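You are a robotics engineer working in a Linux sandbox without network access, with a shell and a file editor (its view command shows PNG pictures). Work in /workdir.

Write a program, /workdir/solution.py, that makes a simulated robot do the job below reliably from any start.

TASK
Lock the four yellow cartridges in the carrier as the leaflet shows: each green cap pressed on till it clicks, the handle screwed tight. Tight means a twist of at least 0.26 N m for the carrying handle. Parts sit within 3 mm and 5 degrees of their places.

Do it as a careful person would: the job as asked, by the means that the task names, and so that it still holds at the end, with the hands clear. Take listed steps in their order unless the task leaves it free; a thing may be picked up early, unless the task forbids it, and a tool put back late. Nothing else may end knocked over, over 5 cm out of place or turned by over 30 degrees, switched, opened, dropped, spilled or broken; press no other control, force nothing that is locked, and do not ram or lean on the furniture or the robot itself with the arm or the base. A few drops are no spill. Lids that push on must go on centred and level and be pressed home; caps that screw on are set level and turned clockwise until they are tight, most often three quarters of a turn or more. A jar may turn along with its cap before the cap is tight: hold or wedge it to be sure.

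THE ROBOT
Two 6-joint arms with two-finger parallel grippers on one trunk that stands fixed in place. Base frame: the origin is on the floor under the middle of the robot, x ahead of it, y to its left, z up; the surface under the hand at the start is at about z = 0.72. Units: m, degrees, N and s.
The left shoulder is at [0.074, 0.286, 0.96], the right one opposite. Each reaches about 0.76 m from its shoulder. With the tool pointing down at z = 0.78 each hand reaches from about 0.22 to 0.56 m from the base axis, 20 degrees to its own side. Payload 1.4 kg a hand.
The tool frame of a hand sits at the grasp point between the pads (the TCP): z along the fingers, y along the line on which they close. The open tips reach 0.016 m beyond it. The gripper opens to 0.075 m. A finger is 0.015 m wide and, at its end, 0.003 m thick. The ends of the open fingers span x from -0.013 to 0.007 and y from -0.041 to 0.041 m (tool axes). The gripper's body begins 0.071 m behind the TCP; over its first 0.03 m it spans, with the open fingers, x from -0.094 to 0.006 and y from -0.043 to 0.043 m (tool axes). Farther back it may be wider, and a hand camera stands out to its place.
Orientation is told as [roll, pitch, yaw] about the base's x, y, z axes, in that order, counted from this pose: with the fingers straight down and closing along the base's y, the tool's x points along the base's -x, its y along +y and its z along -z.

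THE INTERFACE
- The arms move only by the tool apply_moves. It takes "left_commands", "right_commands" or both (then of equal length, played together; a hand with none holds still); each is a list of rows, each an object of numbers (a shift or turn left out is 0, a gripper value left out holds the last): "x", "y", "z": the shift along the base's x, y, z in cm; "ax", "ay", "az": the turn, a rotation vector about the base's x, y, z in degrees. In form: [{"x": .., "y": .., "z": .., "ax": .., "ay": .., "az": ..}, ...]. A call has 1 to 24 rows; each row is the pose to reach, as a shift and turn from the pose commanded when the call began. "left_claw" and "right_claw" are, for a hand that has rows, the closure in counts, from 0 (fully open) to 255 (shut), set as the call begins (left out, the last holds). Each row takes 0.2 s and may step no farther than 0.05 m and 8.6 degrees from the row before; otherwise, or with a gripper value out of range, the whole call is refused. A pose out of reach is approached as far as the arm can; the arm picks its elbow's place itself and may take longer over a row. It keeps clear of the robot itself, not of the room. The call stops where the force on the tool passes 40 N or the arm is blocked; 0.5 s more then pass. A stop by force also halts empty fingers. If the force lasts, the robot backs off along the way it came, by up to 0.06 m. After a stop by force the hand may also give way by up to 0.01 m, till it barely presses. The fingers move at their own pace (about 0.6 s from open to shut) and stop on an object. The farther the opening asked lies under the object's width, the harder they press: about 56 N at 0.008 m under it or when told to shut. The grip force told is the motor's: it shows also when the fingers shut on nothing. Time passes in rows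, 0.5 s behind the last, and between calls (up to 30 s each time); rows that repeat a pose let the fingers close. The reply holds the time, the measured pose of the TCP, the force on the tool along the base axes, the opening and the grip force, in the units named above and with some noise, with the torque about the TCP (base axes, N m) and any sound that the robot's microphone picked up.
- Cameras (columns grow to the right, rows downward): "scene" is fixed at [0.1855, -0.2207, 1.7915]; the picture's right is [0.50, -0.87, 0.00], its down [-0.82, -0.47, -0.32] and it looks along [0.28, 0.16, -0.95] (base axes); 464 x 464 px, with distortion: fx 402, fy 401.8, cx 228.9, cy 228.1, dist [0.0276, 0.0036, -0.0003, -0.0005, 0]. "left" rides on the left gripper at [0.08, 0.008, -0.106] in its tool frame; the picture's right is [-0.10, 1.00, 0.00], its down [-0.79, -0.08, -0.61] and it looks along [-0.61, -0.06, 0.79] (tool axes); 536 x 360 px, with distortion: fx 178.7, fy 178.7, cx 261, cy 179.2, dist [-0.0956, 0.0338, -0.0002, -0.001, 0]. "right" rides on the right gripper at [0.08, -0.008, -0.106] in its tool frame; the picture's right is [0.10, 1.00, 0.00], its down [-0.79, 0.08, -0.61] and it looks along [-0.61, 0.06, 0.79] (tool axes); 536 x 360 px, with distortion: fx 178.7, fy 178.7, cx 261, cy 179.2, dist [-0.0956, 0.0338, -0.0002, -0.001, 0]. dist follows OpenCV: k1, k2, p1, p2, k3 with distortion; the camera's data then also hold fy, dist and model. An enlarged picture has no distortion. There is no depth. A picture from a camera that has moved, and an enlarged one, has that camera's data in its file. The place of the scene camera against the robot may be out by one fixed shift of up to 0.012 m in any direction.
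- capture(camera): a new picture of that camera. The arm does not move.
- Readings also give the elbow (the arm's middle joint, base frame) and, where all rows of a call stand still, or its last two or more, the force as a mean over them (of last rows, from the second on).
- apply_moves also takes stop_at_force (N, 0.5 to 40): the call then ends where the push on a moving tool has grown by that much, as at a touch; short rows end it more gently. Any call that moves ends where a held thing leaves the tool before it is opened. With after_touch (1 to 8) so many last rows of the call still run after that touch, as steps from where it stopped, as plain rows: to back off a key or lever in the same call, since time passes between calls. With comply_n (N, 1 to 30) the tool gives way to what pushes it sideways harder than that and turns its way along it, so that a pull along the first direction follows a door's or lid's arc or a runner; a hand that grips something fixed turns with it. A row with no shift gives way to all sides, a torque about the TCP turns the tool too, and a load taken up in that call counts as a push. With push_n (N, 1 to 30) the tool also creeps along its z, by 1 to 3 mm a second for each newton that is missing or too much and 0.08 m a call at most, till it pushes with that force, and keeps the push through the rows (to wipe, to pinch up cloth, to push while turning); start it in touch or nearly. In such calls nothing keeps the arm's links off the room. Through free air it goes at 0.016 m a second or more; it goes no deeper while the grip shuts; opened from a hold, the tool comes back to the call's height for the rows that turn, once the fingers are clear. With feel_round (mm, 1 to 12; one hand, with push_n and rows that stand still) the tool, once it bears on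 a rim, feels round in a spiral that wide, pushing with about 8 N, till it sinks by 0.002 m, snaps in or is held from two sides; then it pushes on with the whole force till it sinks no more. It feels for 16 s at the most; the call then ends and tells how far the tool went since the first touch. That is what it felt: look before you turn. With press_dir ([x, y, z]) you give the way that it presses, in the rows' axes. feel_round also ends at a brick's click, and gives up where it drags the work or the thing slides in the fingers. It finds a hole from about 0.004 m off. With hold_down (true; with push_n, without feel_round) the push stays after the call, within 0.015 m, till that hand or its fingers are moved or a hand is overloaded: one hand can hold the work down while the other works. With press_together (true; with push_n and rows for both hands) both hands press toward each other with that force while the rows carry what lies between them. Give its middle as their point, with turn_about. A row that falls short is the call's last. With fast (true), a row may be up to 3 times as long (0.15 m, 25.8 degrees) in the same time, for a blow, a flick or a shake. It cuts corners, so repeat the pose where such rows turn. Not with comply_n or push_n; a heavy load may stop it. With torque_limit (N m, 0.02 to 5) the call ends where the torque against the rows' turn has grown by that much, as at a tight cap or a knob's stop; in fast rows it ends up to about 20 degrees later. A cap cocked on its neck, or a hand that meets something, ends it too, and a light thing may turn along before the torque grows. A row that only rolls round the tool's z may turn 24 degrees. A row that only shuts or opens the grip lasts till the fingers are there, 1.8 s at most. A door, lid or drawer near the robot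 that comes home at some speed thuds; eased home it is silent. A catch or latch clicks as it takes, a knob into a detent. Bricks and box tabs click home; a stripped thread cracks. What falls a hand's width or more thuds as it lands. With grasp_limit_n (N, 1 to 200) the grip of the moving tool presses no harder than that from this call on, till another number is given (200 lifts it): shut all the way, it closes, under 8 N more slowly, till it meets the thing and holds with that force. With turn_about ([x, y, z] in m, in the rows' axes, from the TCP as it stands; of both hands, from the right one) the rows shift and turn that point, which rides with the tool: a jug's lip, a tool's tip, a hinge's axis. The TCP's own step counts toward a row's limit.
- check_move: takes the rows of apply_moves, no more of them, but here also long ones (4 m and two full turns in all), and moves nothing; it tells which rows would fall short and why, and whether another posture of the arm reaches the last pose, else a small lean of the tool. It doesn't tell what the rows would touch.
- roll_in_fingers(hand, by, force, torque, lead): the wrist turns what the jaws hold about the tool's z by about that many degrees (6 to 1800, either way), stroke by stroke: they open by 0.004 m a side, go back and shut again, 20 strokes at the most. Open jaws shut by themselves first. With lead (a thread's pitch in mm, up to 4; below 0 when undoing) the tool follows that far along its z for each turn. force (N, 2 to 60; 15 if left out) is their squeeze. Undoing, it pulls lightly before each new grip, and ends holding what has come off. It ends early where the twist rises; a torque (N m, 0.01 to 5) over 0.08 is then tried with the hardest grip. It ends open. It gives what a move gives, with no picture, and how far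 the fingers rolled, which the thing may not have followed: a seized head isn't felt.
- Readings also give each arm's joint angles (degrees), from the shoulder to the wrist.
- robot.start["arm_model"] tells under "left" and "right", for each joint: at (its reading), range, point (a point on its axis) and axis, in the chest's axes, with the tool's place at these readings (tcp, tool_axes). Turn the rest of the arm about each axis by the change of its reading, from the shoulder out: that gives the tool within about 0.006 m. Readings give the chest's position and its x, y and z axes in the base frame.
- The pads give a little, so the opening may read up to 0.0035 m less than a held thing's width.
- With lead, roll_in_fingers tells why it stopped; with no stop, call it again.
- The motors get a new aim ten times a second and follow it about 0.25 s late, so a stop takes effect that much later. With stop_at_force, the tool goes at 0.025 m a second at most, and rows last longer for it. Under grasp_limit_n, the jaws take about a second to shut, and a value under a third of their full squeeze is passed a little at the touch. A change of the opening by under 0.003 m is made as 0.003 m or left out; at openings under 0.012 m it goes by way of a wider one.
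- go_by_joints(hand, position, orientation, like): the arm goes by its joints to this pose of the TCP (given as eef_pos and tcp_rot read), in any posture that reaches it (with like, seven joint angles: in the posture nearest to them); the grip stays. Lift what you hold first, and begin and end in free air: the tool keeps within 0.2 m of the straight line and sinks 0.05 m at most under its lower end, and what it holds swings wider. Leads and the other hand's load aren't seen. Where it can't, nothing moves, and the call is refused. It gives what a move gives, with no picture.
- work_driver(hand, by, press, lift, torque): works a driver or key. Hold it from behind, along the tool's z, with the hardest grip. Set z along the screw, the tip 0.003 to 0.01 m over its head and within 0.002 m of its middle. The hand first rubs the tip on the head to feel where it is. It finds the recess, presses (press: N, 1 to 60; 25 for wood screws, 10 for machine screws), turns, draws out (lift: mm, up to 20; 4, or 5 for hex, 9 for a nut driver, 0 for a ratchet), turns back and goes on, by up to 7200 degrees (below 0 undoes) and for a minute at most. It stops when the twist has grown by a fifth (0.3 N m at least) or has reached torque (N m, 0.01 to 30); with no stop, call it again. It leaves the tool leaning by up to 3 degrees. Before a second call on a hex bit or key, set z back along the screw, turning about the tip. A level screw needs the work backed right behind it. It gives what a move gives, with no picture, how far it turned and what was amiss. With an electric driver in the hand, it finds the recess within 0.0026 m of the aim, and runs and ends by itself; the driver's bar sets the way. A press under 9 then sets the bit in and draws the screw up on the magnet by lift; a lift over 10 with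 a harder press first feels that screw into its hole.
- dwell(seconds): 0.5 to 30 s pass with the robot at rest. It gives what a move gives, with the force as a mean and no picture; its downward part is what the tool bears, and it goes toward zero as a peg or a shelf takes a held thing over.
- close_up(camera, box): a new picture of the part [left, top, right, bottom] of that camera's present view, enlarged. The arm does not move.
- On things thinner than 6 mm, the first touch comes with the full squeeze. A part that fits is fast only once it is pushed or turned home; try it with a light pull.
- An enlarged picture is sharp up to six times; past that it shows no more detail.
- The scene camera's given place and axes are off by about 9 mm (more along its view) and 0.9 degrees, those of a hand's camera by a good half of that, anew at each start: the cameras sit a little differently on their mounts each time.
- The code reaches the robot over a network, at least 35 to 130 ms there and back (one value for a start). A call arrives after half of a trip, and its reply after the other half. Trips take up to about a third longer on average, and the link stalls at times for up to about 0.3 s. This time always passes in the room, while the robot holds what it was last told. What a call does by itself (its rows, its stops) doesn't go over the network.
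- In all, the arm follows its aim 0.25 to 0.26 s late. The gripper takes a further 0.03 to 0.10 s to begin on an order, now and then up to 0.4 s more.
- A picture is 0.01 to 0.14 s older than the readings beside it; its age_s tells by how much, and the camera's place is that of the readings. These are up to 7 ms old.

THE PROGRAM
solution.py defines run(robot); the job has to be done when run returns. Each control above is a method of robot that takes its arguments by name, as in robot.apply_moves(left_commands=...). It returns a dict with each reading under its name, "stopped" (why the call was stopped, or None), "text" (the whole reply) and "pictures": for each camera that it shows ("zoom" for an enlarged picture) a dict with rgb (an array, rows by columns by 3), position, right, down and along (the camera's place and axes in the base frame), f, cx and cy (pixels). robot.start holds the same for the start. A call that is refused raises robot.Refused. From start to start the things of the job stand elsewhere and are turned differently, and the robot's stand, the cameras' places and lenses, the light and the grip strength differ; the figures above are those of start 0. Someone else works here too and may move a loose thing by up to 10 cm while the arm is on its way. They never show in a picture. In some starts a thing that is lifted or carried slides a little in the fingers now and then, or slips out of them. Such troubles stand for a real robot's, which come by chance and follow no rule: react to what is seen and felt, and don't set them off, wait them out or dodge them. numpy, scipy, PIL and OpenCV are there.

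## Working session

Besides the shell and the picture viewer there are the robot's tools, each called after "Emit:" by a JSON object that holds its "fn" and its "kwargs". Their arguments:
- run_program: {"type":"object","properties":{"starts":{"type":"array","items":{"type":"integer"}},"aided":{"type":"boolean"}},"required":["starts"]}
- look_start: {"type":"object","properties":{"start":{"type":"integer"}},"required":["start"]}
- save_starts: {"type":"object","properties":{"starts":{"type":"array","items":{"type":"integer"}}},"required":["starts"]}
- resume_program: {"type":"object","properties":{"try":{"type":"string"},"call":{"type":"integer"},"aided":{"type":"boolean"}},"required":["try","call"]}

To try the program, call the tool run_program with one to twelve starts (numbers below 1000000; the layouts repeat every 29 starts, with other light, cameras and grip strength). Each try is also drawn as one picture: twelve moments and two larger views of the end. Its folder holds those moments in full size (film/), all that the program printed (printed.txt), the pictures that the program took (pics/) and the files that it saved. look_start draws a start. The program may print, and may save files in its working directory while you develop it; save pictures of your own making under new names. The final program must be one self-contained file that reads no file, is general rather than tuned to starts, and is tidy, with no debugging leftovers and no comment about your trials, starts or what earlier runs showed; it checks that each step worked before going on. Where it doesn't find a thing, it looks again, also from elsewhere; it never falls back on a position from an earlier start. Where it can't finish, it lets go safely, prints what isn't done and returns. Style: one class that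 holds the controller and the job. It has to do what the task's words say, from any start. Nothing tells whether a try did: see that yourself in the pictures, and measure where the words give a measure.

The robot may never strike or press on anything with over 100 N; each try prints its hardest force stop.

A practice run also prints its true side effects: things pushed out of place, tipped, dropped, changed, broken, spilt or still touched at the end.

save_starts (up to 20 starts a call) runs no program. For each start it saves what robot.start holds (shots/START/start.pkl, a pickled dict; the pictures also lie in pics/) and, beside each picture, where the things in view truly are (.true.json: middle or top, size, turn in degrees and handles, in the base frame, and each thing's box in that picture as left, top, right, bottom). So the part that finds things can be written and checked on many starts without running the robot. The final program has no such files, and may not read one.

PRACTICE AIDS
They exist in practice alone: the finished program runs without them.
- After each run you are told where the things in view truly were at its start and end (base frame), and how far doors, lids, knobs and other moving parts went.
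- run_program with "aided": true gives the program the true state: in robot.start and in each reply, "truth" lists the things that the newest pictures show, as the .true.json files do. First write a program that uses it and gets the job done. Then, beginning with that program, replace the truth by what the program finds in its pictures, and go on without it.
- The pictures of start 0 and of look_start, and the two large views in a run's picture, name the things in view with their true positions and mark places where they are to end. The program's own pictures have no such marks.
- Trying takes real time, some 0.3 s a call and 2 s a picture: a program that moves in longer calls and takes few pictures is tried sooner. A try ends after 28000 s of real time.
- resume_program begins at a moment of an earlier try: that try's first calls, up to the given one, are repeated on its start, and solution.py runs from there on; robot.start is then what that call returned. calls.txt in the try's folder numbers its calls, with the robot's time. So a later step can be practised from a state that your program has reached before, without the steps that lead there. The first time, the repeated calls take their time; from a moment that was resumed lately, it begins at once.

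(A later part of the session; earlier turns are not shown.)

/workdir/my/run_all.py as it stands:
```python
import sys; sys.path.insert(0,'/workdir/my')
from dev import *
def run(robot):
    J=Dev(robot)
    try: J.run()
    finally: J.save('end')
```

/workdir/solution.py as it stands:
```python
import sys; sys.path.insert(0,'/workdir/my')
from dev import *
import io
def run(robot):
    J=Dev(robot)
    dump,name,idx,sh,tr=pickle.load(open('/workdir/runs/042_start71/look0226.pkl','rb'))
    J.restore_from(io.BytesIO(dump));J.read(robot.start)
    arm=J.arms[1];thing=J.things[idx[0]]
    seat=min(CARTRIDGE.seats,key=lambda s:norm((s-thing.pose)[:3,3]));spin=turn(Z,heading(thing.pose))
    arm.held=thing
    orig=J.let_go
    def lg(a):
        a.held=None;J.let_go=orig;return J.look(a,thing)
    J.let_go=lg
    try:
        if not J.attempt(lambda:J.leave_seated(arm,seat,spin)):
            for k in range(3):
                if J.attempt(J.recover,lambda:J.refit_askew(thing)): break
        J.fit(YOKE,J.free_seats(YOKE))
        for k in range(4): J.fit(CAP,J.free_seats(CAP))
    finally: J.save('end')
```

View /workdir/my/a.png

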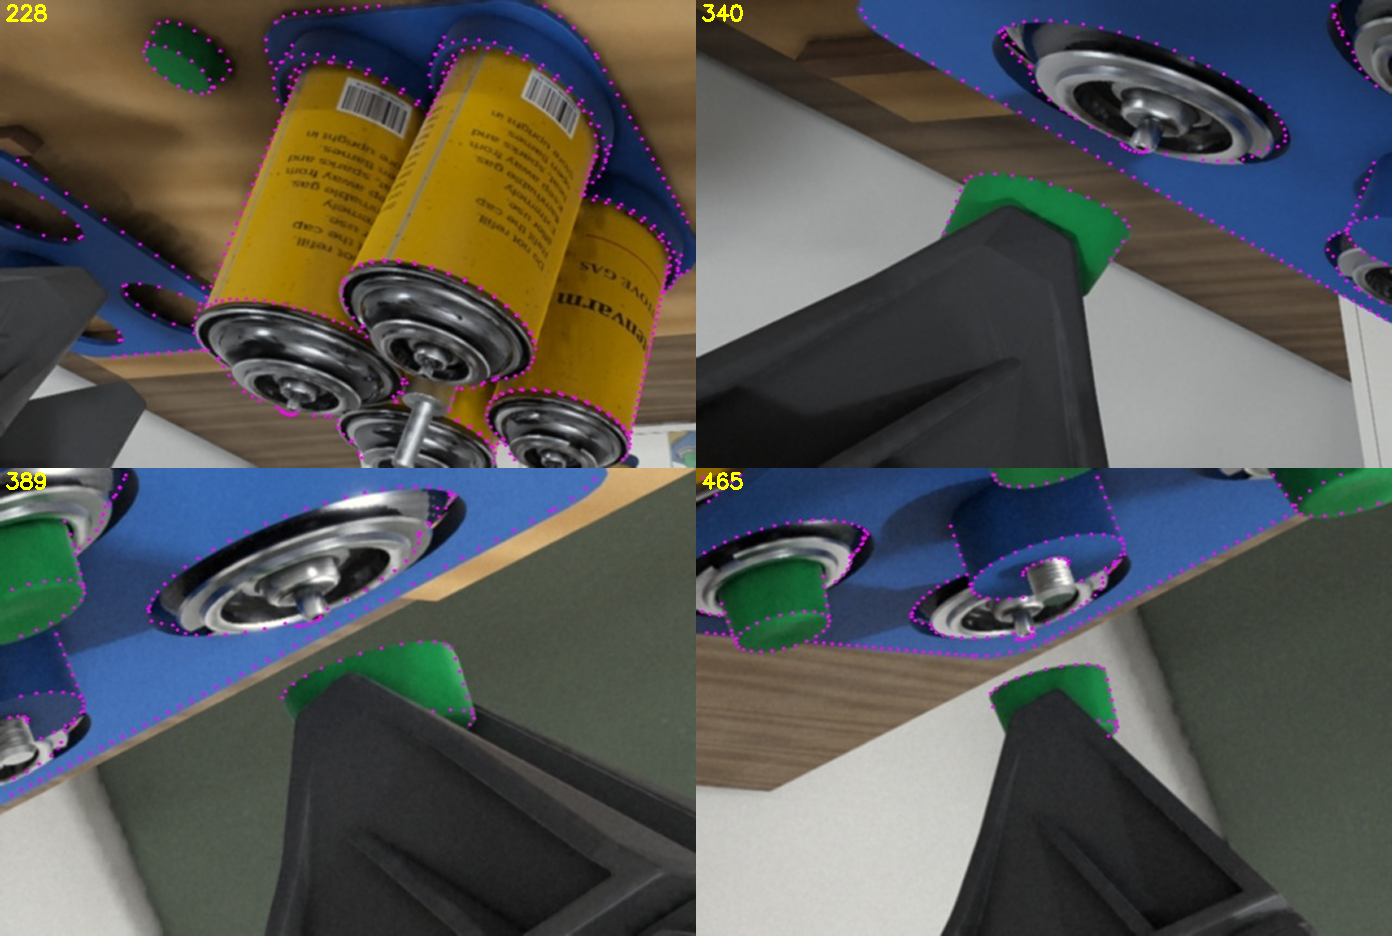

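```bash
cd /workdir/my; cp run_all.py ../solution.py
```

```text
(no output)
```

Emit:
{"fn": "run_program", "kwargs": {"starts": [58,59,60,68,69,70,74,75,76,77], "aided": true}}

```text
start 58: the program ran to its end; ended at 811 s after 576 calls; force stops 0; side effects: none; picture: runs/044_start58/film.png
truly, at the start (base frame, m): yellow gas cartridge middle [0.726, 0.217, 0.754], turned 90.0 degrees; yellow gas cartridge middle [0.54, 0.343, 0.83], turned -17.0 degrees; yellow gas cartridge middle [0.323, 0.152, 0.83], turned 93.0 degrees; yellow gas cartridge middle [0.392, 0.368, 0.83], turned -105.0 degrees; yoke plate middle [0.485, -0.365, 0.76], turned -90.0 degrees; carrying handle middle [0.538, -0.238, 0.748], turned -92.0 degrees; green stem cap middle [0.468, -0.229, 0.744], turned 24.0 degrees; green stem cap middle [0.593, -0.318, 0.744], turned -9.0 degrees; green stem cap middle [0.441, -0.147, 0.744], turned 76.0 degrees; green stem cap middle [0.332, -0.22, 0.744], turned -143.0 degrees; carrier base middle [0.455, -0.03, 0.843], turned -90.0 degrees; cartridge board middle [0.435, -0.03, 0.733], turned -90.0 degrees
truly, at the end (base frame, m): yellow gas cartridge middle [0.415, -0.069, 0.838], turned 46.0 degrees; yellow gas cartridge middle [0.417, 0.011, 0.838], turned -53.0 degrees; yellow gas cartridge middle [0.496, -0.07, 0.838], turned 122.0 degrees; yellow gas cartridge middle [0.497, 0.01, 0.838], turned 149.0 degrees; yoke plate middle [0.456, -0.03, 0.928], turned -91.0 degrees; carrying handle middle [0.456, -0.03, 0.965], turned 45.0 degrees; green stem cap middle [0.415, -0.069, 0.933], turned 45.0 degrees; green stem cap middle [0.496, -0.07, 0.933], turned 55.0 degrees; green stem cap middle [0.497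, 0.01, 0.933], turned 17.0 degrees; green stem cap middle [0.417, 0.011, 0.933], turned -133.0 degrees
Done: all parts fitted, handle tight.

start 59: the program ran to its end; ended at 841 s after 600 calls; force stops 0; side effects: none; picture: runs/044_start59/film.png
truly, at the start (base frame, m): yellow gas cartridge middle [0.68, 0.094, 0.753], turned 90.0 degrees; yellow gas cartridge middle [0.501, 0.267, 0.83], turned 170.0 degrees; yellow gas cartridge middle [0.31, 0.242, 0.83], turned 38.0 degrees; yellow gas cartridge middle [0.363, 0.381, 0.83], turned 31.0 degrees; yoke plate middle [0.435, -0.365, 0.76], turned -90.0 degrees; carrying handle middle [0.287, -0.256, 0.748], turned 90.0 degrees; green stem cap middle [0.432, -0.253, 0.744], turned 86.0 degrees; green stem cap middle [0.261, -0.126, 0.744], turned 140.0 degrees; green stem cap middle [0.373, 0.091, 0.744], turned -106.0 degrees; green stem cap middle [0.226, -0.277, 0.744], turned 87.0 degrees; carrier base middle [0.405, -0.03, 0.843], turned -90.0 degrees; cartridge board middle [0.385, -0.03, 0.733], turned -90.0 degrees; carrier leaflet middle [0.754, -0.244, 0.853], turned -78.0 degrees
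truly, at the end (base frame, m): yellow gas cartridge middle [0.366, -0.07, 0.838], turned 161.0 degrees; yellow gas cartridge middle [0.365, 0.01, 0.838], turned 145.0 degrees; yellow gas cartridge middle [0.446, -0.07, 0.838], turned 33.0 degrees; yellow gas cartridge middle [0.446, 0.009, 0.838], turned -86.0 degrees; yoke plate middle [0.406, -0.03, 0.928], turned -90.0 degrees; carrying handle middle [0.405, -0.03, 0.965], turned 124.0 degrees; green stem cap middle [0.366, -0.07, 0.933], turned 107.0 degrees; green stem cap middle [0.365, 0.01, 0.933], turned 156.0 degrees; green stem cap middle [0.446, 0.009, 0.933], turned -42.0 degrees; green stem cap middle [0.446, -0.07, 0.933], turned 26.0 degrees; carrier base middle [0.405, -0.03, 0.843], turned -90.0 degrees; cartridge board middle [0.385, -0.03, 0.733], turned -90.0 degrees
Done: all parts fitted, handle tight.

start 60: the program ran to its end; ended at 802 s after 572 calls; force stops 0; side effects: none; picture: runs/044_start60/film.png
truly, at the start (base frame, m): yellow gas cartridge middle [0.515, 0.147, 0.83], turned 89.0 degrees; yellow gas cartridge middle [0.48, 0.326, 0.83], turned -61.0 degrees; yellow gas cartridge middle [0.352, 0.071, 0.83], turned 49.0 degrees; yellow gas cartridge middle [0.256, 0.215, 0.83], turned 7.0 degrees; yoke plate middle [0.435, -0.415, 0.76], turned -90.0 degrees; carrying handle middle [0.545, 0.036, 0.748], turned 63.0 degrees; green stem cap middle [0.41, -0.267, 0.744], turned -39.0 degrees; green stem cap middle [0.227, -0.092, 0.744], turned -167.0 degrees; green stem cap middle [0.498, -0.278, 0.744], turned 106.0 degrees; green stem cap middle [0.264, -0.2, 0.744], turned -80.0 degrees; carrier base middle [0.405, -0.08, 0.843], turned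 -90.0 degrees; cartridge board middle [0.385, -0.08, 0.733], turned -90.0 degrees; carrier leaflet middle [0.678, -0.256, 0.853], turned -93.0 degrees
truly, at the end (base frame, m): yellow gas cartridge middle [0.365, -0.039, 0.838], turned 84.0 degrees; yellow gas cartridge middle [0.365, -0.12, 0.838], turned -120.0 degrees; yellow gas cartridge middle [0.445, -0.041, 0.838], turned 38.0 degrees; yellow gas cartridge middle [0.445, -0.12, 0.838], turned 32.0 degrees; yoke plate middle [0.404, -0.08, 0.928], turned -90.0 degrees; carrying handle middle [0.405, -0.08, 0.965], turned 30.0 degrees; green stem cap middle [0.365, -0.039, 0.933], turned -5.0 degrees; green stem cap middle [0.445, -0.12, 0.933], turned 139.0 degrees; green stem cap middle [0.365, -0.12, 0.933], turned 138.0 degrees; green stem cap middle [0.445, -0.041, 0.933], turned -112.0 degrees; carrier base middle [0.405, -0.08, 0.843], turned -90.0 degrees; cartridge board middle [0.385, -0.08, 0.733], turned -90.0 degrees
Setback: the handle isn't where it was
Done: all parts fitted, handle tight.

start 68: the program ran to its end; ended at 846 s after 581 calls; force stops 0; side effects: none; picture: runs/044_start68/film.png
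truly, at the start (base frame, m): yellow gas cartridge middle [0.504, 0.116, 0.83], turned -110.0 degrees; yellow gas cartridge middle [0.543, 0.268, 0.83], turned 83.0 degrees; yellow gas cartridge middle [0.262, -0.109, 0.83], turned -86.0 degrees; yellow gas cartridge middle [0.382, 0.206, 0.83], turned -60.0 degrees; yoke plate middle [0.435, -0.415, 0.76], turned -90.0 degrees; carrying handle middle [0.478, -0.203, 0.748], turned 12.0 degrees; green stem cap middle [0.522, -0.103, 0.744], turned -114.0 degrees; green stem cap middle [0.242, -0.258, 0.744], turned -101.0 degrees; green stem cap middle [0.285, -0.236, 0.744], turned -100.0 degrees; green stem cap middle [0.405, -0.292, 0.744], turned -138.0 degrees; carrier base middle [0.405, -0.08, 0.843], turned -90.0 degrees; cartridge board middle [0.385, -0.08, 0.733], turned -90.0 degrees; carrier leaflet middle [0.681, -0.33, 0.853], turned -90.0 degrees
truly, at the end (base frame, m): yellow gas cartridge middle [0.365, -0.04, 0.838], turned -115.0 degrees; yellow gas cartridge middle [0.366, -0.121, 0.838], turned 100.0 degrees; yellow gas cartridge middle [0.445, -0.04, 0.838], turned -85.0 degrees; yellow gas cartridge middle [0.445, -0.121, 0.838], turned -30.0 degrees; yoke plate middle [0.405, -0.08, 0.928], turned -89.0 degrees; carrying handle middle [0.405, -0.08, 0.965], turned 81.0 degrees; green stem cap middle [0.445, -0.04, 0.933], turned -55.0 degrees; green stem cap middle [0.445, -0.121, 0.933], turned -40.0 degrees; green stem cap middle [0.365, -0.04, 0.933], turned -112.0 degrees; green stem cap middle [0.366, -0.121, 0.933], turned -113.0 degrees; carrier base middle [0.405, -0.08, 0.843], turned -90.0 degrees; cartridge board middle [0.385, -0.08, 0.733], turned -90.0 degrees
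Setback: the cartridge doesn't sit right
Setback: the cap isn't where it was
Setback: the hand doesn't get round the cap
Done: all parts fitted, handle tight.

start 69: the program ran to its end; ended at 764 s after 553 calls; force stops 0; side effects: none; picture: runs/044_start69/film.png
truly, at the start (base frame, m): yellow gas cartridge middle [0.449, 0.163, 0.83], turned 25.0 degrees; yellow gas cartridge middle [0.544, 0.288, 0.83], turned -171.0 degrees; yellow gas cartridge middle [0.312, 0.172, 0.83], turned -95.0 degrees; yellow gas cartridge middle [0.345, 0.29, 0.83], turned -70.0 degrees; yoke plate middle [0.485, -0.365, 0.76], turned -90.0 degrees; carrying handle middle [0.457, -0.224, 0.748], turned -102.0 degrees; green stem cap middle [0.594, 0.017, 0.744], turned 120.0 degrees; green stem cap middle [0.436, -0.161, 0.744], turned 6.0 degrees; green stem cap middle [0.526, 0.085, 0.744], turned 18.0 degrees; green stem cap middle [0.542, -0.205, 0.744], turned -158.0 degrees; carrier base middle [0.455, -0.03, 0.843], turned -90.0 degrees; cartridge board middle [0.435, -0.03, 0.733], turned -90.0 degrees
truly, at the end (base frame, m): yellow gas cartridge middle [0.496, -0.071, 0.838], turned 70.0 degrees; yellow gas cartridge middle [0.495, 0.01, 0.838], turned 118.0 degrees; yellow gas cartridge middle [0.415, -0.07, 0.838], turned -125.0 degrees; yellow gas cartridge middle [0.415, 0.01, 0.838], turned -104.0 degrees; yoke plate middle [0.455, -0.03, 0.928], turned -90.0 degrees; carrying handle middle [0.456, -0.03, 0.965], turned 45.0 degrees; green stem cap middle [0.496, -0.071, 0.933], turned 142.0 degrees; green stem cap middle [0.415, 0.01, 0.933], turned 52.0 degrees; green stem cap middle [0.495, 0.01, 0.933], turned 28.0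 degrees; green stem cap middle [0.415, -0.07, 0.933], turned -136.0 degrees; carrier base middle [0.456, -0.03, 0.843], turned -90.0 degrees
Setback: the cap isn't where it was
Done: all parts fitted, handle tight.

start 70: the program ran to its end; ended at 711 s after 517 calls; force stops 0; side effects: none; picture: runs/044_start70/film.png
truly, at the start (base frame, m): yellow gas cartridge middle [0.275, 0.126, 0.83], turned -149.0 degrees; yellow gas cartridge middle [0.436, 0.385, 0.83], turned 70.0 degrees; yellow gas cartridge middle [0.26, -0.03, 0.83], turned 25.0 degrees; yellow gas cartridge middle [0.408, 0.143, 0.83], turned 20.0 degrees; yoke plate middle [0.435, -0.365, 0.76], turned -90.0 degrees; carrying handle middle [0.379, -0.188, 0.748], turned 31.0 degrees; green stem cap middle [0.498, -0.25, 0.744], turned -135.0 degrees; green stem cap middle [0.297, -0.15, 0.744], turned -52.0 degrees; green stem cap middle [0.492, -0.149, 0.744], turned 60.0 degrees; green stem cap middle [0.545, -0.355, 0.744], turned 8.0 degrees; carrier base middle [0.405, -0.03, 0.843], turned -90.0 degrees; cartridge board middle [0.385, -0.03, 0.733], turned -90.0 degrees
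truly, at the end (base frame, m): yellow gas cartridge middle [0.365, -0.07, 0.838], turned 175.0 degrees; yellow gas cartridge middle [0.445, 0.011, 0.838], turned -40.0 degrees; yellow gas cartridge middle [0.445, -0.07, 0.838], turned -45.0 degrees; yellow gas cartridge middle [0.365, 0.009, 0.838], turned -4.0 degrees; yoke plate middle [0.404, -0.03, 0.928], turned -91.0 degrees; carrying handle middle [0.405, -0.03, 0.965], turned 120.0 degrees; green stem cap middle [0.445, -0.07, 0.933], turned -155.0 degrees; green stem cap middle [0.365, 0.009, 0.933], turned -27.0 degrees; green stem cap middle [0.365, -0.07, 0.933], turned 79.0 degrees; green stem cap middle [0.445, 0.011, 0.933], turned 52.0 degrees; carrier base middle [0.405, -0.03, 0.843], turned -90.0 degrees; cartridge board middle [0.385, -0.03, 0.733], turned -90.0 degrees
Done: all parts fitted, handle tight.

start 74: the program ran to its end; ended at 724 s after 518 calls; force stops 0; side effects: none; picture: runs/044_start74/film.png
truly, at the start (base frame, m): yellow gas cartridge middle [0.529, 0.266, 0.83], turned -120.0 degrees; yellow gas cartridge middle [0.526, 0.397, 0.83], turned -25.0 degrees; yellow gas cartridge middle [0.336, 0.174, 0.83], turned 95.0 degrees; yellow gas cartridge middle [0.334, 0.341, 0.83], turned -119.0 degrees; yoke plate middle [0.485, -0.315, 0.76], turned -90.0 degrees; carrying handle middle [0.519, -0.19, 0.748], turned -121.0 degrees; green stem cap middle [0.318, 0.069, 0.744], turned 52.0 degrees; green stem cap middle [0.279, -0.15, 0.744], turned 49.0 degrees; green stem cap middle [0.596, 0.07, 0.744], turned -131.0 degrees; green stem cap middle [0.574, -0.165, 0.744], turned -173.0 degrees; carrier base middle [0.455, 0.02, 0.843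], turned -90.0 degrees; cartridge board middle [0.435, 0.02, 0.733], turned -90.0 degrees
truly, at the end (base frame, m): yellow gas cartridge middle [0.495, 0.06, 0.838], turned 136.0 degrees; yellow gas cartridge middle [0.415, -0.02, 0.838], turned -31.0 degrees; yellow gas cartridge middle [0.495, -0.02, 0.838], turned 131.0 degrees; yellow gas cartridge middle [0.415, 0.06, 0.838], turned -158.0 degrees; yoke plate middle [0.456, 0.02, 0.928], turned -90.0 degrees; carrying handle middle [0.455, 0.02, 0.965], turned -24.0 degrees; green stem cap middle [0.495, 0.06, 0.933], turned 84.0 degrees; green stem cap middle [0.415, 0.06, 0.933], turned 80.0 degrees; green stem cap middle [0.495, -0.02, 0.933], turned -103.0 degrees; green stem cap middle [0.415, -0.02, 0.933], turned -142.0 degrees
Done: all parts fitted, handle tight.

start 75: the program ran to its end; ended at 706 s after 512 calls; force stops 0; side effects: none; picture: runs/044_start75/film.png
truly, at the start (base frame, m): yellow gas cartridge middle [0.267, -0.005, 0.83], turned -100.0 degrees; yellow gas cartridge middle [0.479, 0.206, 0.83], turned 33.0 degrees; yellow gas cartridge middle [0.29, 0.127, 0.83], turned -55.0 degrees; yellow gas cartridge middle [0.37, 0.323, 0.83], turned 62.0 degrees; yoke plate middle [0.435, -0.365, 0.76], turned -90.0 degrees; carrying handle middle [0.534, -0.156, 0.748], turned -74.0 degrees; green stem cap middle [0.242, -0.231, 0.744], turned -172.0 degrees; green stem cap middle [0.413, -0.197, 0.744], turned 84.0 degrees; green stem cap middle [0.385, -0.152, 0.744], turned -136.0 degrees; green stem cap middle [0.498, -0.227, 0.744], turned -148.0 degrees; carrier base middle [0.405, -0.03, 0.843], turned -90.0 degrees; cartridge board middle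 [0.385, -0.03, 0.733], turned -90.0 degrees; carrier leaflet middle [0.722, -0.229, 0.853], turned -81.0 degrees
truly, at the end (base frame, m): yellow gas cartridge middle [0.444, -0.071, 0.838], turned -66.0 degrees; yellow gas cartridge middle [0.445, 0.01, 0.838], turned -58.0 degrees; yellow gas cartridge middle [0.365, -0.07, 0.838], turned -91.0 degrees; yellow gas cartridge middle [0.366, 0.009, 0.838], turned 17.0 degrees; yoke plate middle [0.406, -0.03, 0.928], turned -90.0 degrees; carrying handle middle [0.405, -0.03, 0.965], turned 51.0 degrees; green stem cap middle [0.445, 0.01, 0.933], turned -100.0 degrees; green stem cap middle [0.366, 0.009, 0.933], turned 113.0 degrees; green stem cap middle [0.444, -0.071, 0.933], turned 179.0 degrees; green stem cap middle [0.365, -0.07, 0.933], turned -119.0 degrees; carrier base middle [0.405, -0.03, 0.843], turned -90.0 degrees; cartridge board middle [0.385, -0.03, 0.733], turned -90.0 degrees
Done: all parts fitted, handle tight.

start 76: the program ran to its end; ended at 735 s after 558 calls; force stops 0; side effects: none; picture: runs/044_start76/film.png
truly, at the start (base frame, m): yellow gas cartridge middle [0.433, 0.214, 0.83], turned -55.0 degrees; yellow gas cartridge middle [0.577, 0.315, 0.83], turned -154.0 degrees; yellow gas cartridge middle [0.314, 0.185, 0.83], turned 113.0 degrees; yellow gas cartridge middle [0.456, 0.371, 0.83], turned -59.0 degrees; yoke plate middle [0.485, -0.365, 0.76], turned -90.0 degrees; carrying handle middle [0.501, -0.214, 0.748], turned -10.0 degrees; green stem cap middle [0.338, -0.133, 0.744], turned 146.0 degrees; green stem cap middle [0.318, -0.225, 0.744], turned -99.0 degrees; green stem cap middle [0.574, -0.251, 0.744], turned -86.0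 degrees; green stem cap middle [0.412, -0.223, 0.744], turned -69.0 degrees; carrier base middle [0.455, -0.03, 0.843], turned -90.0 degrees; cartridge board middle [0.435, -0.03, 0.733], turned -90.0 degrees
truly, at the end (base frame, m): yellow gas cartridge middle [0.415, -0.07, 0.838], turned -19.0 degrees; yellow gas cartridge middle [0.415, 0.01, 0.838], turned -178.0 degrees; yellow gas cartridge middle [0.495, -0.07, 0.838], turned 142.0 degrees; yellow gas cartridge middle [0.496, 0.01, 0.838], turned -164.0 degrees; yoke plate middle [0.455, -0.03, 0.928], turned -89.0 degrees; carrying handle middle [0.455, -0.03, 0.965], turned 120.0 degrees; green stem cap middle [0.496, 0.01, 0.933], turned 175.0 degrees; green stem cap middle [0.415, -0.07, 0.933], turned -80.0 degrees; green stem cap middle [0.495, -0.07, 0.933], turned -56.0 degrees; green stem cap middle [0.415, 0.01, 0.933], turned -36.0 degrees; carrier base middle [0.455, -0.03, 0.843], turned -90.0 degrees
Setback: the hand doesn't get round the cartridge
Done: all parts fitted, handle tight.

start 77: the program ran to its end; ended at 891 s after 634 calls; force stops 0; side effects: none; picture: runs/044_start77/film.png
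truly, at the start (base frame, m): yellow gas cartridge middle [0.582, 0.108, 0.83], turned -94.0 degrees; yellow gas cartridge middle [0.738, 0.234, 0.753], turned -92.0 degrees; yellow gas cartridge middle [0.412, 0.273, 0.83], turned -4.0 degrees; yellow gas cartridge middle [0.418, 0.372, 0.83], turned -135.0 degrees; yoke plate middle [0.485, -0.365, 0.76], turned -90.0 degrees; carrying handle middle [0.285, -0.197, 0.748], turned -89.0 degrees; green stem cap middle [0.321, -0.104, 0.744], turned -10.0 degrees; green stem cap middle [0.442, -0.247, 0.744], turned 39.0 degrees; green stem cap middle [0.517, 0.111, 0.744], turned 105.0 degrees; green stem cap middle [0.41, -0.178, 0.744], turned 127.0 degrees; carrier base middle [0.455, -0.03, 0.843], turned -90.0 degrees; cartridge board middle [0.435, -0.03, 0.733], turned -90.0 degrees
truly, at the end (base frame, m): yellow gas cartridge middle [0.496, -0.07, 0.838], turned -17.0 degrees; yellow gas cartridge middle [0.415, -0.07, 0.838], turned -72.0 degrees; yellow gas cartridge middle [0.495, 0.01, 0.838], turned -95.0 degrees; yellow gas cartridge middle [0.415, 0.011, 0.838], turned -170.0 degrees; yoke plate middle [0.454, -0.03, 0.928], turned -90.0 degrees; carrying handle middle [0.455, -0.03, 0.965], turned 35.0 degrees; green stem cap middle [0.495, 0.01, 0.933], turned 16.0 degrees; green stem cap middle [0.415, -0.07, 0.933], turned 57.0 degrees; green stem cap middle [0.415, 0.011, 0.933], turned 77.0 degrees; green stem cap middle [0.496, -0.07, 0.933], turned 135.0 degrees; carrier base middle [0.455, -0.03, 0.843], turned -90.0 degrees
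Setback: the cartridge slipped out of the fingers
Setback: the handle slipped out of the fingers
Setback: no handle can be seen and grasped
Done: all parts fitted, handle tight.
```

```bash
cd /workdir/runs; for s in 60 68 69 76 77; do echo "== $s"; grep -B7 -A3 "SETBACK" 044_start$s/log.txt | grep -vE "ENDS|^saved" | sed -e 's/; the commanded pose is now the measured one//' | cut -c1-185; done
```

```text
== 60
   #361 t469 press at[ 0.3 -0.9 -0.3] lean[ 0.1 -0. ] F[-4.7 -1.9 -2.5]
  #366 t472 look cap m0.87 p1.00 err[ 0.3  0.9 -0.2] true[ 40.  39. 189.] tilt 0.3/0 yaw -112.0
#366 t472 SEATED cap err[ 0.3  0.9 -0.1] true[ 40.  39. 189.] tilt 0.1/0 yaw -112.0
#366 t472 PLAN handle at[545.   25.1 744.6] left cost 1.6 w58 tilt 30 -> seat[402.1 -92.5 945.8] lean 0
  #370 t479 look handle m0.12 p0.60 err[ 1.9 -1.2 -3.7] true[141.  116.  -11.5] tilt 0.1/105 yaw 65.0
  #370 t479 rivals handle ['m0.25 f4918 ax[0. 0.]', 'm0.24 f6739 ax[-0.3  0.9]', 'm0.38 f3417 ax[1.  0.2]', 'm0.38 f6075 ax[0. 0.]', 'm0.29 f5973 ax[0. 0.]', 'm0.21 f5050 ax[0. 0.]', 'm
#370 t479 SETBACK the handle isn't where it was
  #371 t479 rivals handle ['m0.32 f317 ax[ 0.3 -0.9]', 'm0.26 f287 ax[-0.8  0.5]', 'm0.45 f322 ax[0.6 0.7]', 'm0.40 f321 ax[0.6 0.7]', 'm0.36 f181 ax[-0.8 -0.5]', 'm0.26 f215 ax[0. 0.]'
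  #371 t479 rivals handle ['m0.22 f407 ax[-0.5  0.8]', 'm0.25 f161 ax[-0.8 -0.5]', 'm0.48 f529 ax[ 1.  -0.2]', 'm0.36 f471 ax[0. 1.]', 'm0.34 f511 ax[-0.3  0.9]', 'm0.27 f195 ax[0. 0.]'
  #371 t479 rivals handle ['m0.41 f653 ax[-0.7  0.6]', 'm0.33 f590 ax[0.8 0.5]', 'm0.26 f618 ax[-0.3 -0.9]', 'm0.26 f635 ax[ 0. -1.]', 'm0.39 f586 ax[-0.3 -0.9]', 'm0.41 f803 ax[0. 0.]'
== 68
   #180 t258 sink at[-0.9 -0.5  9.9] lean[-0.3 -0.6] F[-2.8 -4.9 -0.5]
   #181 t259 sink at[-0.   1.4  9.6] lean[-0.4 -0.9] F[-4.3 -3.2  5. ]
   #182 t261 sunk at[ 0.1  0.6 10.1] lean[-0.2 -0. ] F[ 1.5  0.6 -3. ]
   #183 t265 press at[2.3 2.6 4. ] lean[-0.8 -0.3] F[1.1 0.3 5.6]
   #184 t269 press at[1.3 1.6 1.7] lean[-0.9  0.1] F[ 0.1  1.8 -5.9]
  #189 t273 look cartridge m0.88 p0.92 err[3.7 6.  2.8] true[-41.  -39.    8.5] tilt 4.6/1 yaw 100.0
  #191 t273 look cartridge m0.29 p0.89 err[3.3 5.4 2.6] true[-41.  -39.    8.5] tilt 4.5/1 yaw 100.0 BAD cap 0.00/9/p0.00
#191 t273 SETBACK the cartridge doesn't sit right
  #192 t273 look
  #195 t285 look cartridge m0.55 p0.90 err[3.2 4.6 2.4] true[-41.  -39.    8.5] tilt 4.3/1 yaw 100.0
  #199 t288 look cartridge m0.53 p0.91 err[3.  4.3 2.2] true[-41.  -39.    8.5] tilt 4.2/1 yaw 100.0
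--
  #327 t446 look cap m0.73 p0.99 err[ 0.6  1.4 -0.2] true[-41.  39. 189.] tilt 0.4/0 yaw -112.0
#327 t446 SEATED cap err[ 0.9  1.1 -0.1] true[-41.  39. 189.] tilt 0.1/0 yaw -112.0
#327 t446 PLAN cap at[ 231.4 -262.3  743.1] right cost 2.3 w23 tilt 15 -> seat[ 434.6 -125.3  924. ] lean 0
  #331 t452 look cap m0.94 p0.89 err[-0.4  1.  -0.2] true[-163. -178.    0.] tilt 0.1/0 yaw -101.0
  #335 t455 look cap m0.00 p0.00 err[-36.3  80.7  -0.2] true[-127. -258.    0.] tilt 0.1/0 yaw -121.0
#335 t455 SETBACK the cap isn't where it was
  #336 t455 look
#336 t455 PLAN cap at[ 267.  -342.1  743.4] right cost 2.1 w23 tilt 15 -> seat[ 434.4 -124.4  924.1] lean 0
  #339 t463 look cap m0.98 p0.94 err[-0.1  0.   0. ] true[-127. -258.    0.] tilt 0.0/0 yaw -121.0
--
#364 t489 PLAN cap at[ 511.5 -107.1  743. ] left cost 10.2 w23 tilt 50 -> seat[433.4 -44.2 923.9] lean 0
  #369 t509 look cap m1.00 p0.87 err[ 0.6  1.3 -0.4] true[117. -23.   0.] tilt 0.1/0 yaw -114.0 BAD carrier 0.37/86/p0.92
  #375 t513 look cap m0.80 p0.86 err[ 1.2  2.3 -0.4] true[117. -23.   0.] tilt 0.2/0 yaw -114.0
  #380 t518 at grasp miss[-2.6  1.2 -5.6]
#382 t521 SETBACK the hand doesn't get round the cap
  #383 t521 look
#383 t521 PLAN cap at[ 512.8 -105.7  743. ] left cost 10.5 w23 tilt 50 -> seat[434.3 -44.4 924. ] lean 0
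  #386 t535 look cap m0.98 p0.87 err[ 0.8  1.3 -0.4] true[117. -23.   0.] tilt 0.2/0 yaw -114.0
== 69
  #329 t422 look cap m0.66 p0.99 err[0.1 0.3 0.7] true[-41.  40. 189.] tilt 0.4/0 yaw 52.0
#329 t422 SEATED cap err[ 0.2 -0.3 -0.2] true[-41.  40. 189.] tilt 0.2/0 yaw 52.0
#329 t422 PLAN cap at[524.3  91.9 742.8] left cost 3.1 w23 tilt 40 -> seat[493.5 -64.7 924. ] lean 0
  #334 t431 look cap m0.00 p0.94 err[-43.4 -20.1  -0.4] true[116. 138.   0.] tilt 0.1/0 yaw 33.0
  #334 t431 rivals cap ['m0.00 f-2339 ax[0. 0.]', 'm0.00 f-2362 ax[0. 0.]', 'm0.00 f-2424 ax[ 0. -0.]', 'm0.00 f-2624 ax[0. 1.]', 'm0.00 f-2378 ax[-1.  -0.2]']
#334 t431 SETBACK the cap isn't where it was
  #335 t431 look
#335 t431 PLAN cap at[568.9 115.1 743.3] left cost 2.4 w23 tilt 30 -> seat[492.8  14.8 923.8] lean 0
  #338 t436 look cap m1.00 p0.93 err[-1.7  1.9  0.2] true[116. 138.   0.] tilt 0.0/0 yaw 33.0
== 76
  #142 t203 look cartridge m0.94 p0.91 err[0.4 0.9 0.6] true[-40.   39.    7.5] tilt 0.3/0 yaw -179.0
#142 t203 SEATED cartridge err[-0.   1.  -0.2] true[-40.   39.    7.5] tilt 0.1/0 yaw -179.0
#142 t203 PLAN cartridge at[425.7 204.7 816.5] right cost 0.8 w65 tilt 50 -> seat[407.5 -80.1 742.4] lean 0
  #146 t212 look cartridge m0.88 p0.96 err[0.  0.3 1. ] true[-22.  244.   -0.5] tilt 0.0/0 yaw -55.0
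  #153 t217 look cartridge m0.91 p0.97 err[2.7 0.9 1. ] true[-22.  244.   -0.5] tilt 0.1/0 yaw -54.0
  #158 t221 at grasp miss[4.2 4.7 8. ]
#160 t224 SETBACK the hand doesn't get round the cartridge
  #161 t224 look
#161 t224 PLAN cartridge at[428.  205.9 816.5] left cost 1.7 w65 tilt 60 -> seat[407.5 -80.1 742.4] lean 0
  #165 t232 look cartridge m0.82 p0.97 err[-0.   0.6  1. ] true[-22.  244.   -0.5] tilt 0.1/0 yaw -54.0
== 77
#39 t75 PLAN cartridge at[571.  106.9 817.8] left cost 0.4 w65 tilt 50 -> seat[483.4   8.  742.3] lean 0
  #42 t79 look cartridge m0.91 p0.97 err[-1.6  2.   2.3] true[127.  138.   -0.5] tilt 0.0/0 yaw -94.0
  #48 t83 look cartridge m0.86 p0.96 err[-1.4  2.1  2.2] true[127.  138.   -0.5] tilt 0.1/0 yaw -94.0
  #50 t86 at grasp miss[1.  0.2 0. ]
   !! #52 {'stopped': 'stopped in row 7 (left hand): the held thing left the tool'}
#52 t90 SETBACK the cartridge slipped out of the fingers
  #53 t90 look
#53 t90 PLAN cartridge at[401.8 272.3 816.6] left cost 0.5 w65 tilt 50 -> seat[484.3   7.2 742.3] lean 0
  #57 t98 look cartridge m0.93 p0.96 err[-1.4  0.7  1.2] true[-43.  303.   -0.5] tilt 0.0/0 yaw -4.0
--
   #445 t565 sunk at[-0.4 -0.4  0.5] lean[-55.8   0. ] F[3.7 1.1 2.6]
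  #450 t568 look handle m0.90 p0.86 err[ 1.3 -0.3 -0.8] true[-120.  -163.   -11.5] tilt 102.6/103 yaw -91.0
#450 t568 PLAN handle at[ 324.6 -195.1  747.5] left cost 3.4 w32 tilt 80 -> seat[443.9 -31.6 946.4] lean 0
  #456 t580 look handle m0.77 p0.76 err[ 1.1 -0.6 -0.7] true[-120.  -163.   -11.5] tilt 103.0/103 yaw -91.0
  #460 t582 look handle m0.71 p0.72 err[ 2.2 -0.1 -0.6] true[-120.  -163.   -11.5] tilt 103.3/103 yaw -91.0
  #461 t584 at grasp miss[-0.1  1.1 -0.2]
   !! #463 {'stopped': 'stopped in row 5 (left hand): the held thing left the tool'}
#463 t588 SETBACK the handle slipped out of the fingers
  #464 t588 rivals handle ['m0.63 f89 ax[0. 0.]', 'm0.52 f58 ax[0.8 0.5]', 'm0.52 f70 ax[1.  0.2]', 'm0.55 f72 ax[0. 0.]', 'm0.63 f89 ax[0. 0.]', 'm0.54 f55 ax[0. 0.]', 'm0.63 f88 ax[0.
  #464 t588 look
#469 t600 SETBACK no handle can be seen and grasped
  #470 t600 rivals handle ['m0.68 f274 ax[-1.  0.]', 'm0.39 f188 ax[ 0.5 -0.8]', 'm0.42 f148 ax[ 0.3 -0.9]', 'm0.43 f189 ax[ 0.6 -0.7]', 'm0.28 f189 ax[0. 0.]', 'm0.45 f216 ax[0. 0.]']
  #470 t600 look
#470 t600 PLAN handle at[ 329.8 -194.9  747.6] left cost 5.0 w32 tilt 80 -> seat[443.8 -32.  946.4] lean 0
```

```bash
cd /workdir/runs; grep -H -E " tighten " 042*/log.txt 044*/log.txt | cut -c1-200; for d in 044*; do echo $d pecks $(grep -c PECK $d/log.txt) presses $(grep -c "press at" $d/log.txt) $(grep -E "PLAN|PECK" $d/log.txt | awk '/PLAN/{k=$4} /PECK/{c[k]++} END{for(i in c) printf "%s:%d ",i,c[i]}') $(tail -1 $d/log.txt); done
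```

```text
042_start42/log.txt:  #516 t719 tighten w57.1 T-0.11 F[-0.6, 2.0, 0.1] stopped in row 8 (left hand): the torque grew by the amount  err[-0.1  0.2 -0.1] true[  0.    0.  205.5] tilt 0.2/0 yaw 66.0 car 
042_start62/log.txt:  #634 t880 tighten w20.6 T0.15 F[0.0, -1.3, 1.2] stopped in row 13 (right hand): the torque grew by the amoun err[-0.2  0.1  0.1] true[  0.    0.  205.5] tilt 0.1/0 yaw 29.0 car [
042_start63/log.txt:  #625 t910 tighten w20.7 T-0.08 F[6.1, -1.2, 3.5] stopped in row 22 (left hand): the torque grew by the amount err[ 0.2  0.2 -0.1] true[  0.    0.  205.5] tilt 0.2/0 yaw 114.0 car
042_start66/log.txt:  #623 t879 tighten w21.0 T0.03 F[-0.2, -0.1, 0.4] stopped in row 12 (right hand): the torque grew by the amoun err[-0.3  0.3  0. ] true[  0.    0.  205.5] tilt 0.2/0 yaw -149.0 ca
042_start67/log.txt:  #486 t677 tighten w21.0 T-0.01 F[0.8, 0.5, 3.1] stopped in row 9 (right hand): the torque grew by the amount err[-0.2  0.1 -0.1] true[  0.    0.  205.5] tilt 0.1/0 yaw 25.0 car [
042_start71/log.txt:  #1052 t1375 tighten w20.6 T-0.04 F[1.2, 0.3, 1.5] stopped in row 19 (left hand): the torque grew by the amount err[ 0.1  0.2 -0.5] true[  0.    0.  205.5] tilt 0.1/0 yaw 119.0 ca
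042_start72/log.txt:  #551 t788 tighten w57.0 T-0.02 F[1.2, -0.7, 1.4] stopped in row 9 (left hand): the torque grew by the amount  err[ 0.1  0.1 -0.2] true[  0.    0.  205.5] tilt 0.1/0 yaw 30.0 car 
044_start58/log.txt:  #570 t804 tighten w57.2 T-0.11 F[-0.7, 0.4, 1.6] stopped in row 10 (left hand): the torque grew by the amount err[-0.1  0.3 -0.3] true[  0.    0.  205.5] tilt 0.1/0 yaw 45.0 car 
044_start59/log.txt:  #594 t834 tighten w20.5 T-0.03 F[1.4, -0.6, 0.6] stopped in row 12 (left hand): the torque grew by the amount err[-0.1  0.3 -0.2] true[  0.    0.  205.5] tilt 0.1/0 yaw 124.0 car
044_start60/log.txt:  #566 t796 tighten w20.7 T0.11 F[0.5, -0.5, -0.2] stopped in row 23 (right hand): the torque grew by the amoun err[ 0.1  0.2 -0. ] true[  0.    0.  205.5] tilt 0.1/0 yaw 30.0 car 
044_start68/log.txt:  #575 t839 tighten w20.5 T0.14 F[-0.5, -1.2, 0.6] stopped in row 13 (right hand): the torque grew by the amoun err[-0.2  0.2 -0.1] true[  0.    0.  205.5] tilt 0.1/0 yaw 81.0 car 
044_start69/log.txt:  #547 t758 tighten w20.5 T0.17 F[0.4, -0.9, 1.4] stopped in row 14 (right hand): the torque grew by the amoun err[-0.2  0.4 -0.2] true[  0.    0.  205.5] tilt 0.2/0 yaw 45.0 car [
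044_start70/log.txt:  #511 t705 tighten w57.8 T-0.02 F[0.3, 0.0, 0.9] stopped in row 8 (right hand): the torque grew by the amount err[ 0.1  0.2 -0.3] true[  0.    0.  205.5] tilt 0.1/0 yaw 120.0 car 
044_start74/log.txt:  #512 t717 tighten w21.1 T-0.09 F[0.2, -0.2, 1.8] stopped in row 10 (left hand): the torque grew by the amount err[ 0.   0.2 -0.1] true[  0.    0.  205.5] tilt 0.1/0 yaw -24.0 car
044_start75/log.txt:  #506 t700 tighten w57.0 T-0.08 F[-0.2, 1.5, -0.2] stopped in row 7 (left hand): the torque grew by the amount  err[-0.2  0.  -0. ] true[  0.    0.  205.5] tilt 0.1/0 yaw 51.0 car
044_start76/log.txt:  #552 t729 tighten w57.2 T-0.04 F[-0.8, 0.6, 0.2] stopped in row 11 (right hand): the torque grew by the amoun err[ 0.   0.3 -0.3] true[  0.    0.  205.5] tilt 0.2/0 yaw 120.0 car
044_start77/log.txt:  #628 t884 tighten w20.6 T0.09 F[0.3, -0.2, 0.1] stopped in row 13 (right hand): the torque grew by the amoun err[ 0.2  0.1 -0.2] true[  0.    0.  205.5] tilt 0.1/0 yaw 35.0 car [
044_start58 pecks 1 presses 12 yoke:1 saved end cpu 70
044_start59 pecks 1 presses 13 cartridge:1 saved end cpu 87
044_start60 pecks 1 presses 14 handle:1 saved end cpu 116
044_start68 pecks 1 presses 20 handle:1 saved end cpu 107
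044_start69 pecks 2 presses 14 cap:2 saved end cpu 74
044_start70 pecks 0 presses 12 saved end cpu 66
044_start74 pecks 0 presses 12 saved end cpu 65
044_start75 pecks 0 presses 12 saved end cpu 67
044_start76 pecks 0 presses 13 saved end cpu 67
044_start77 pecks 0 presses 13 saved end cpu 91
```

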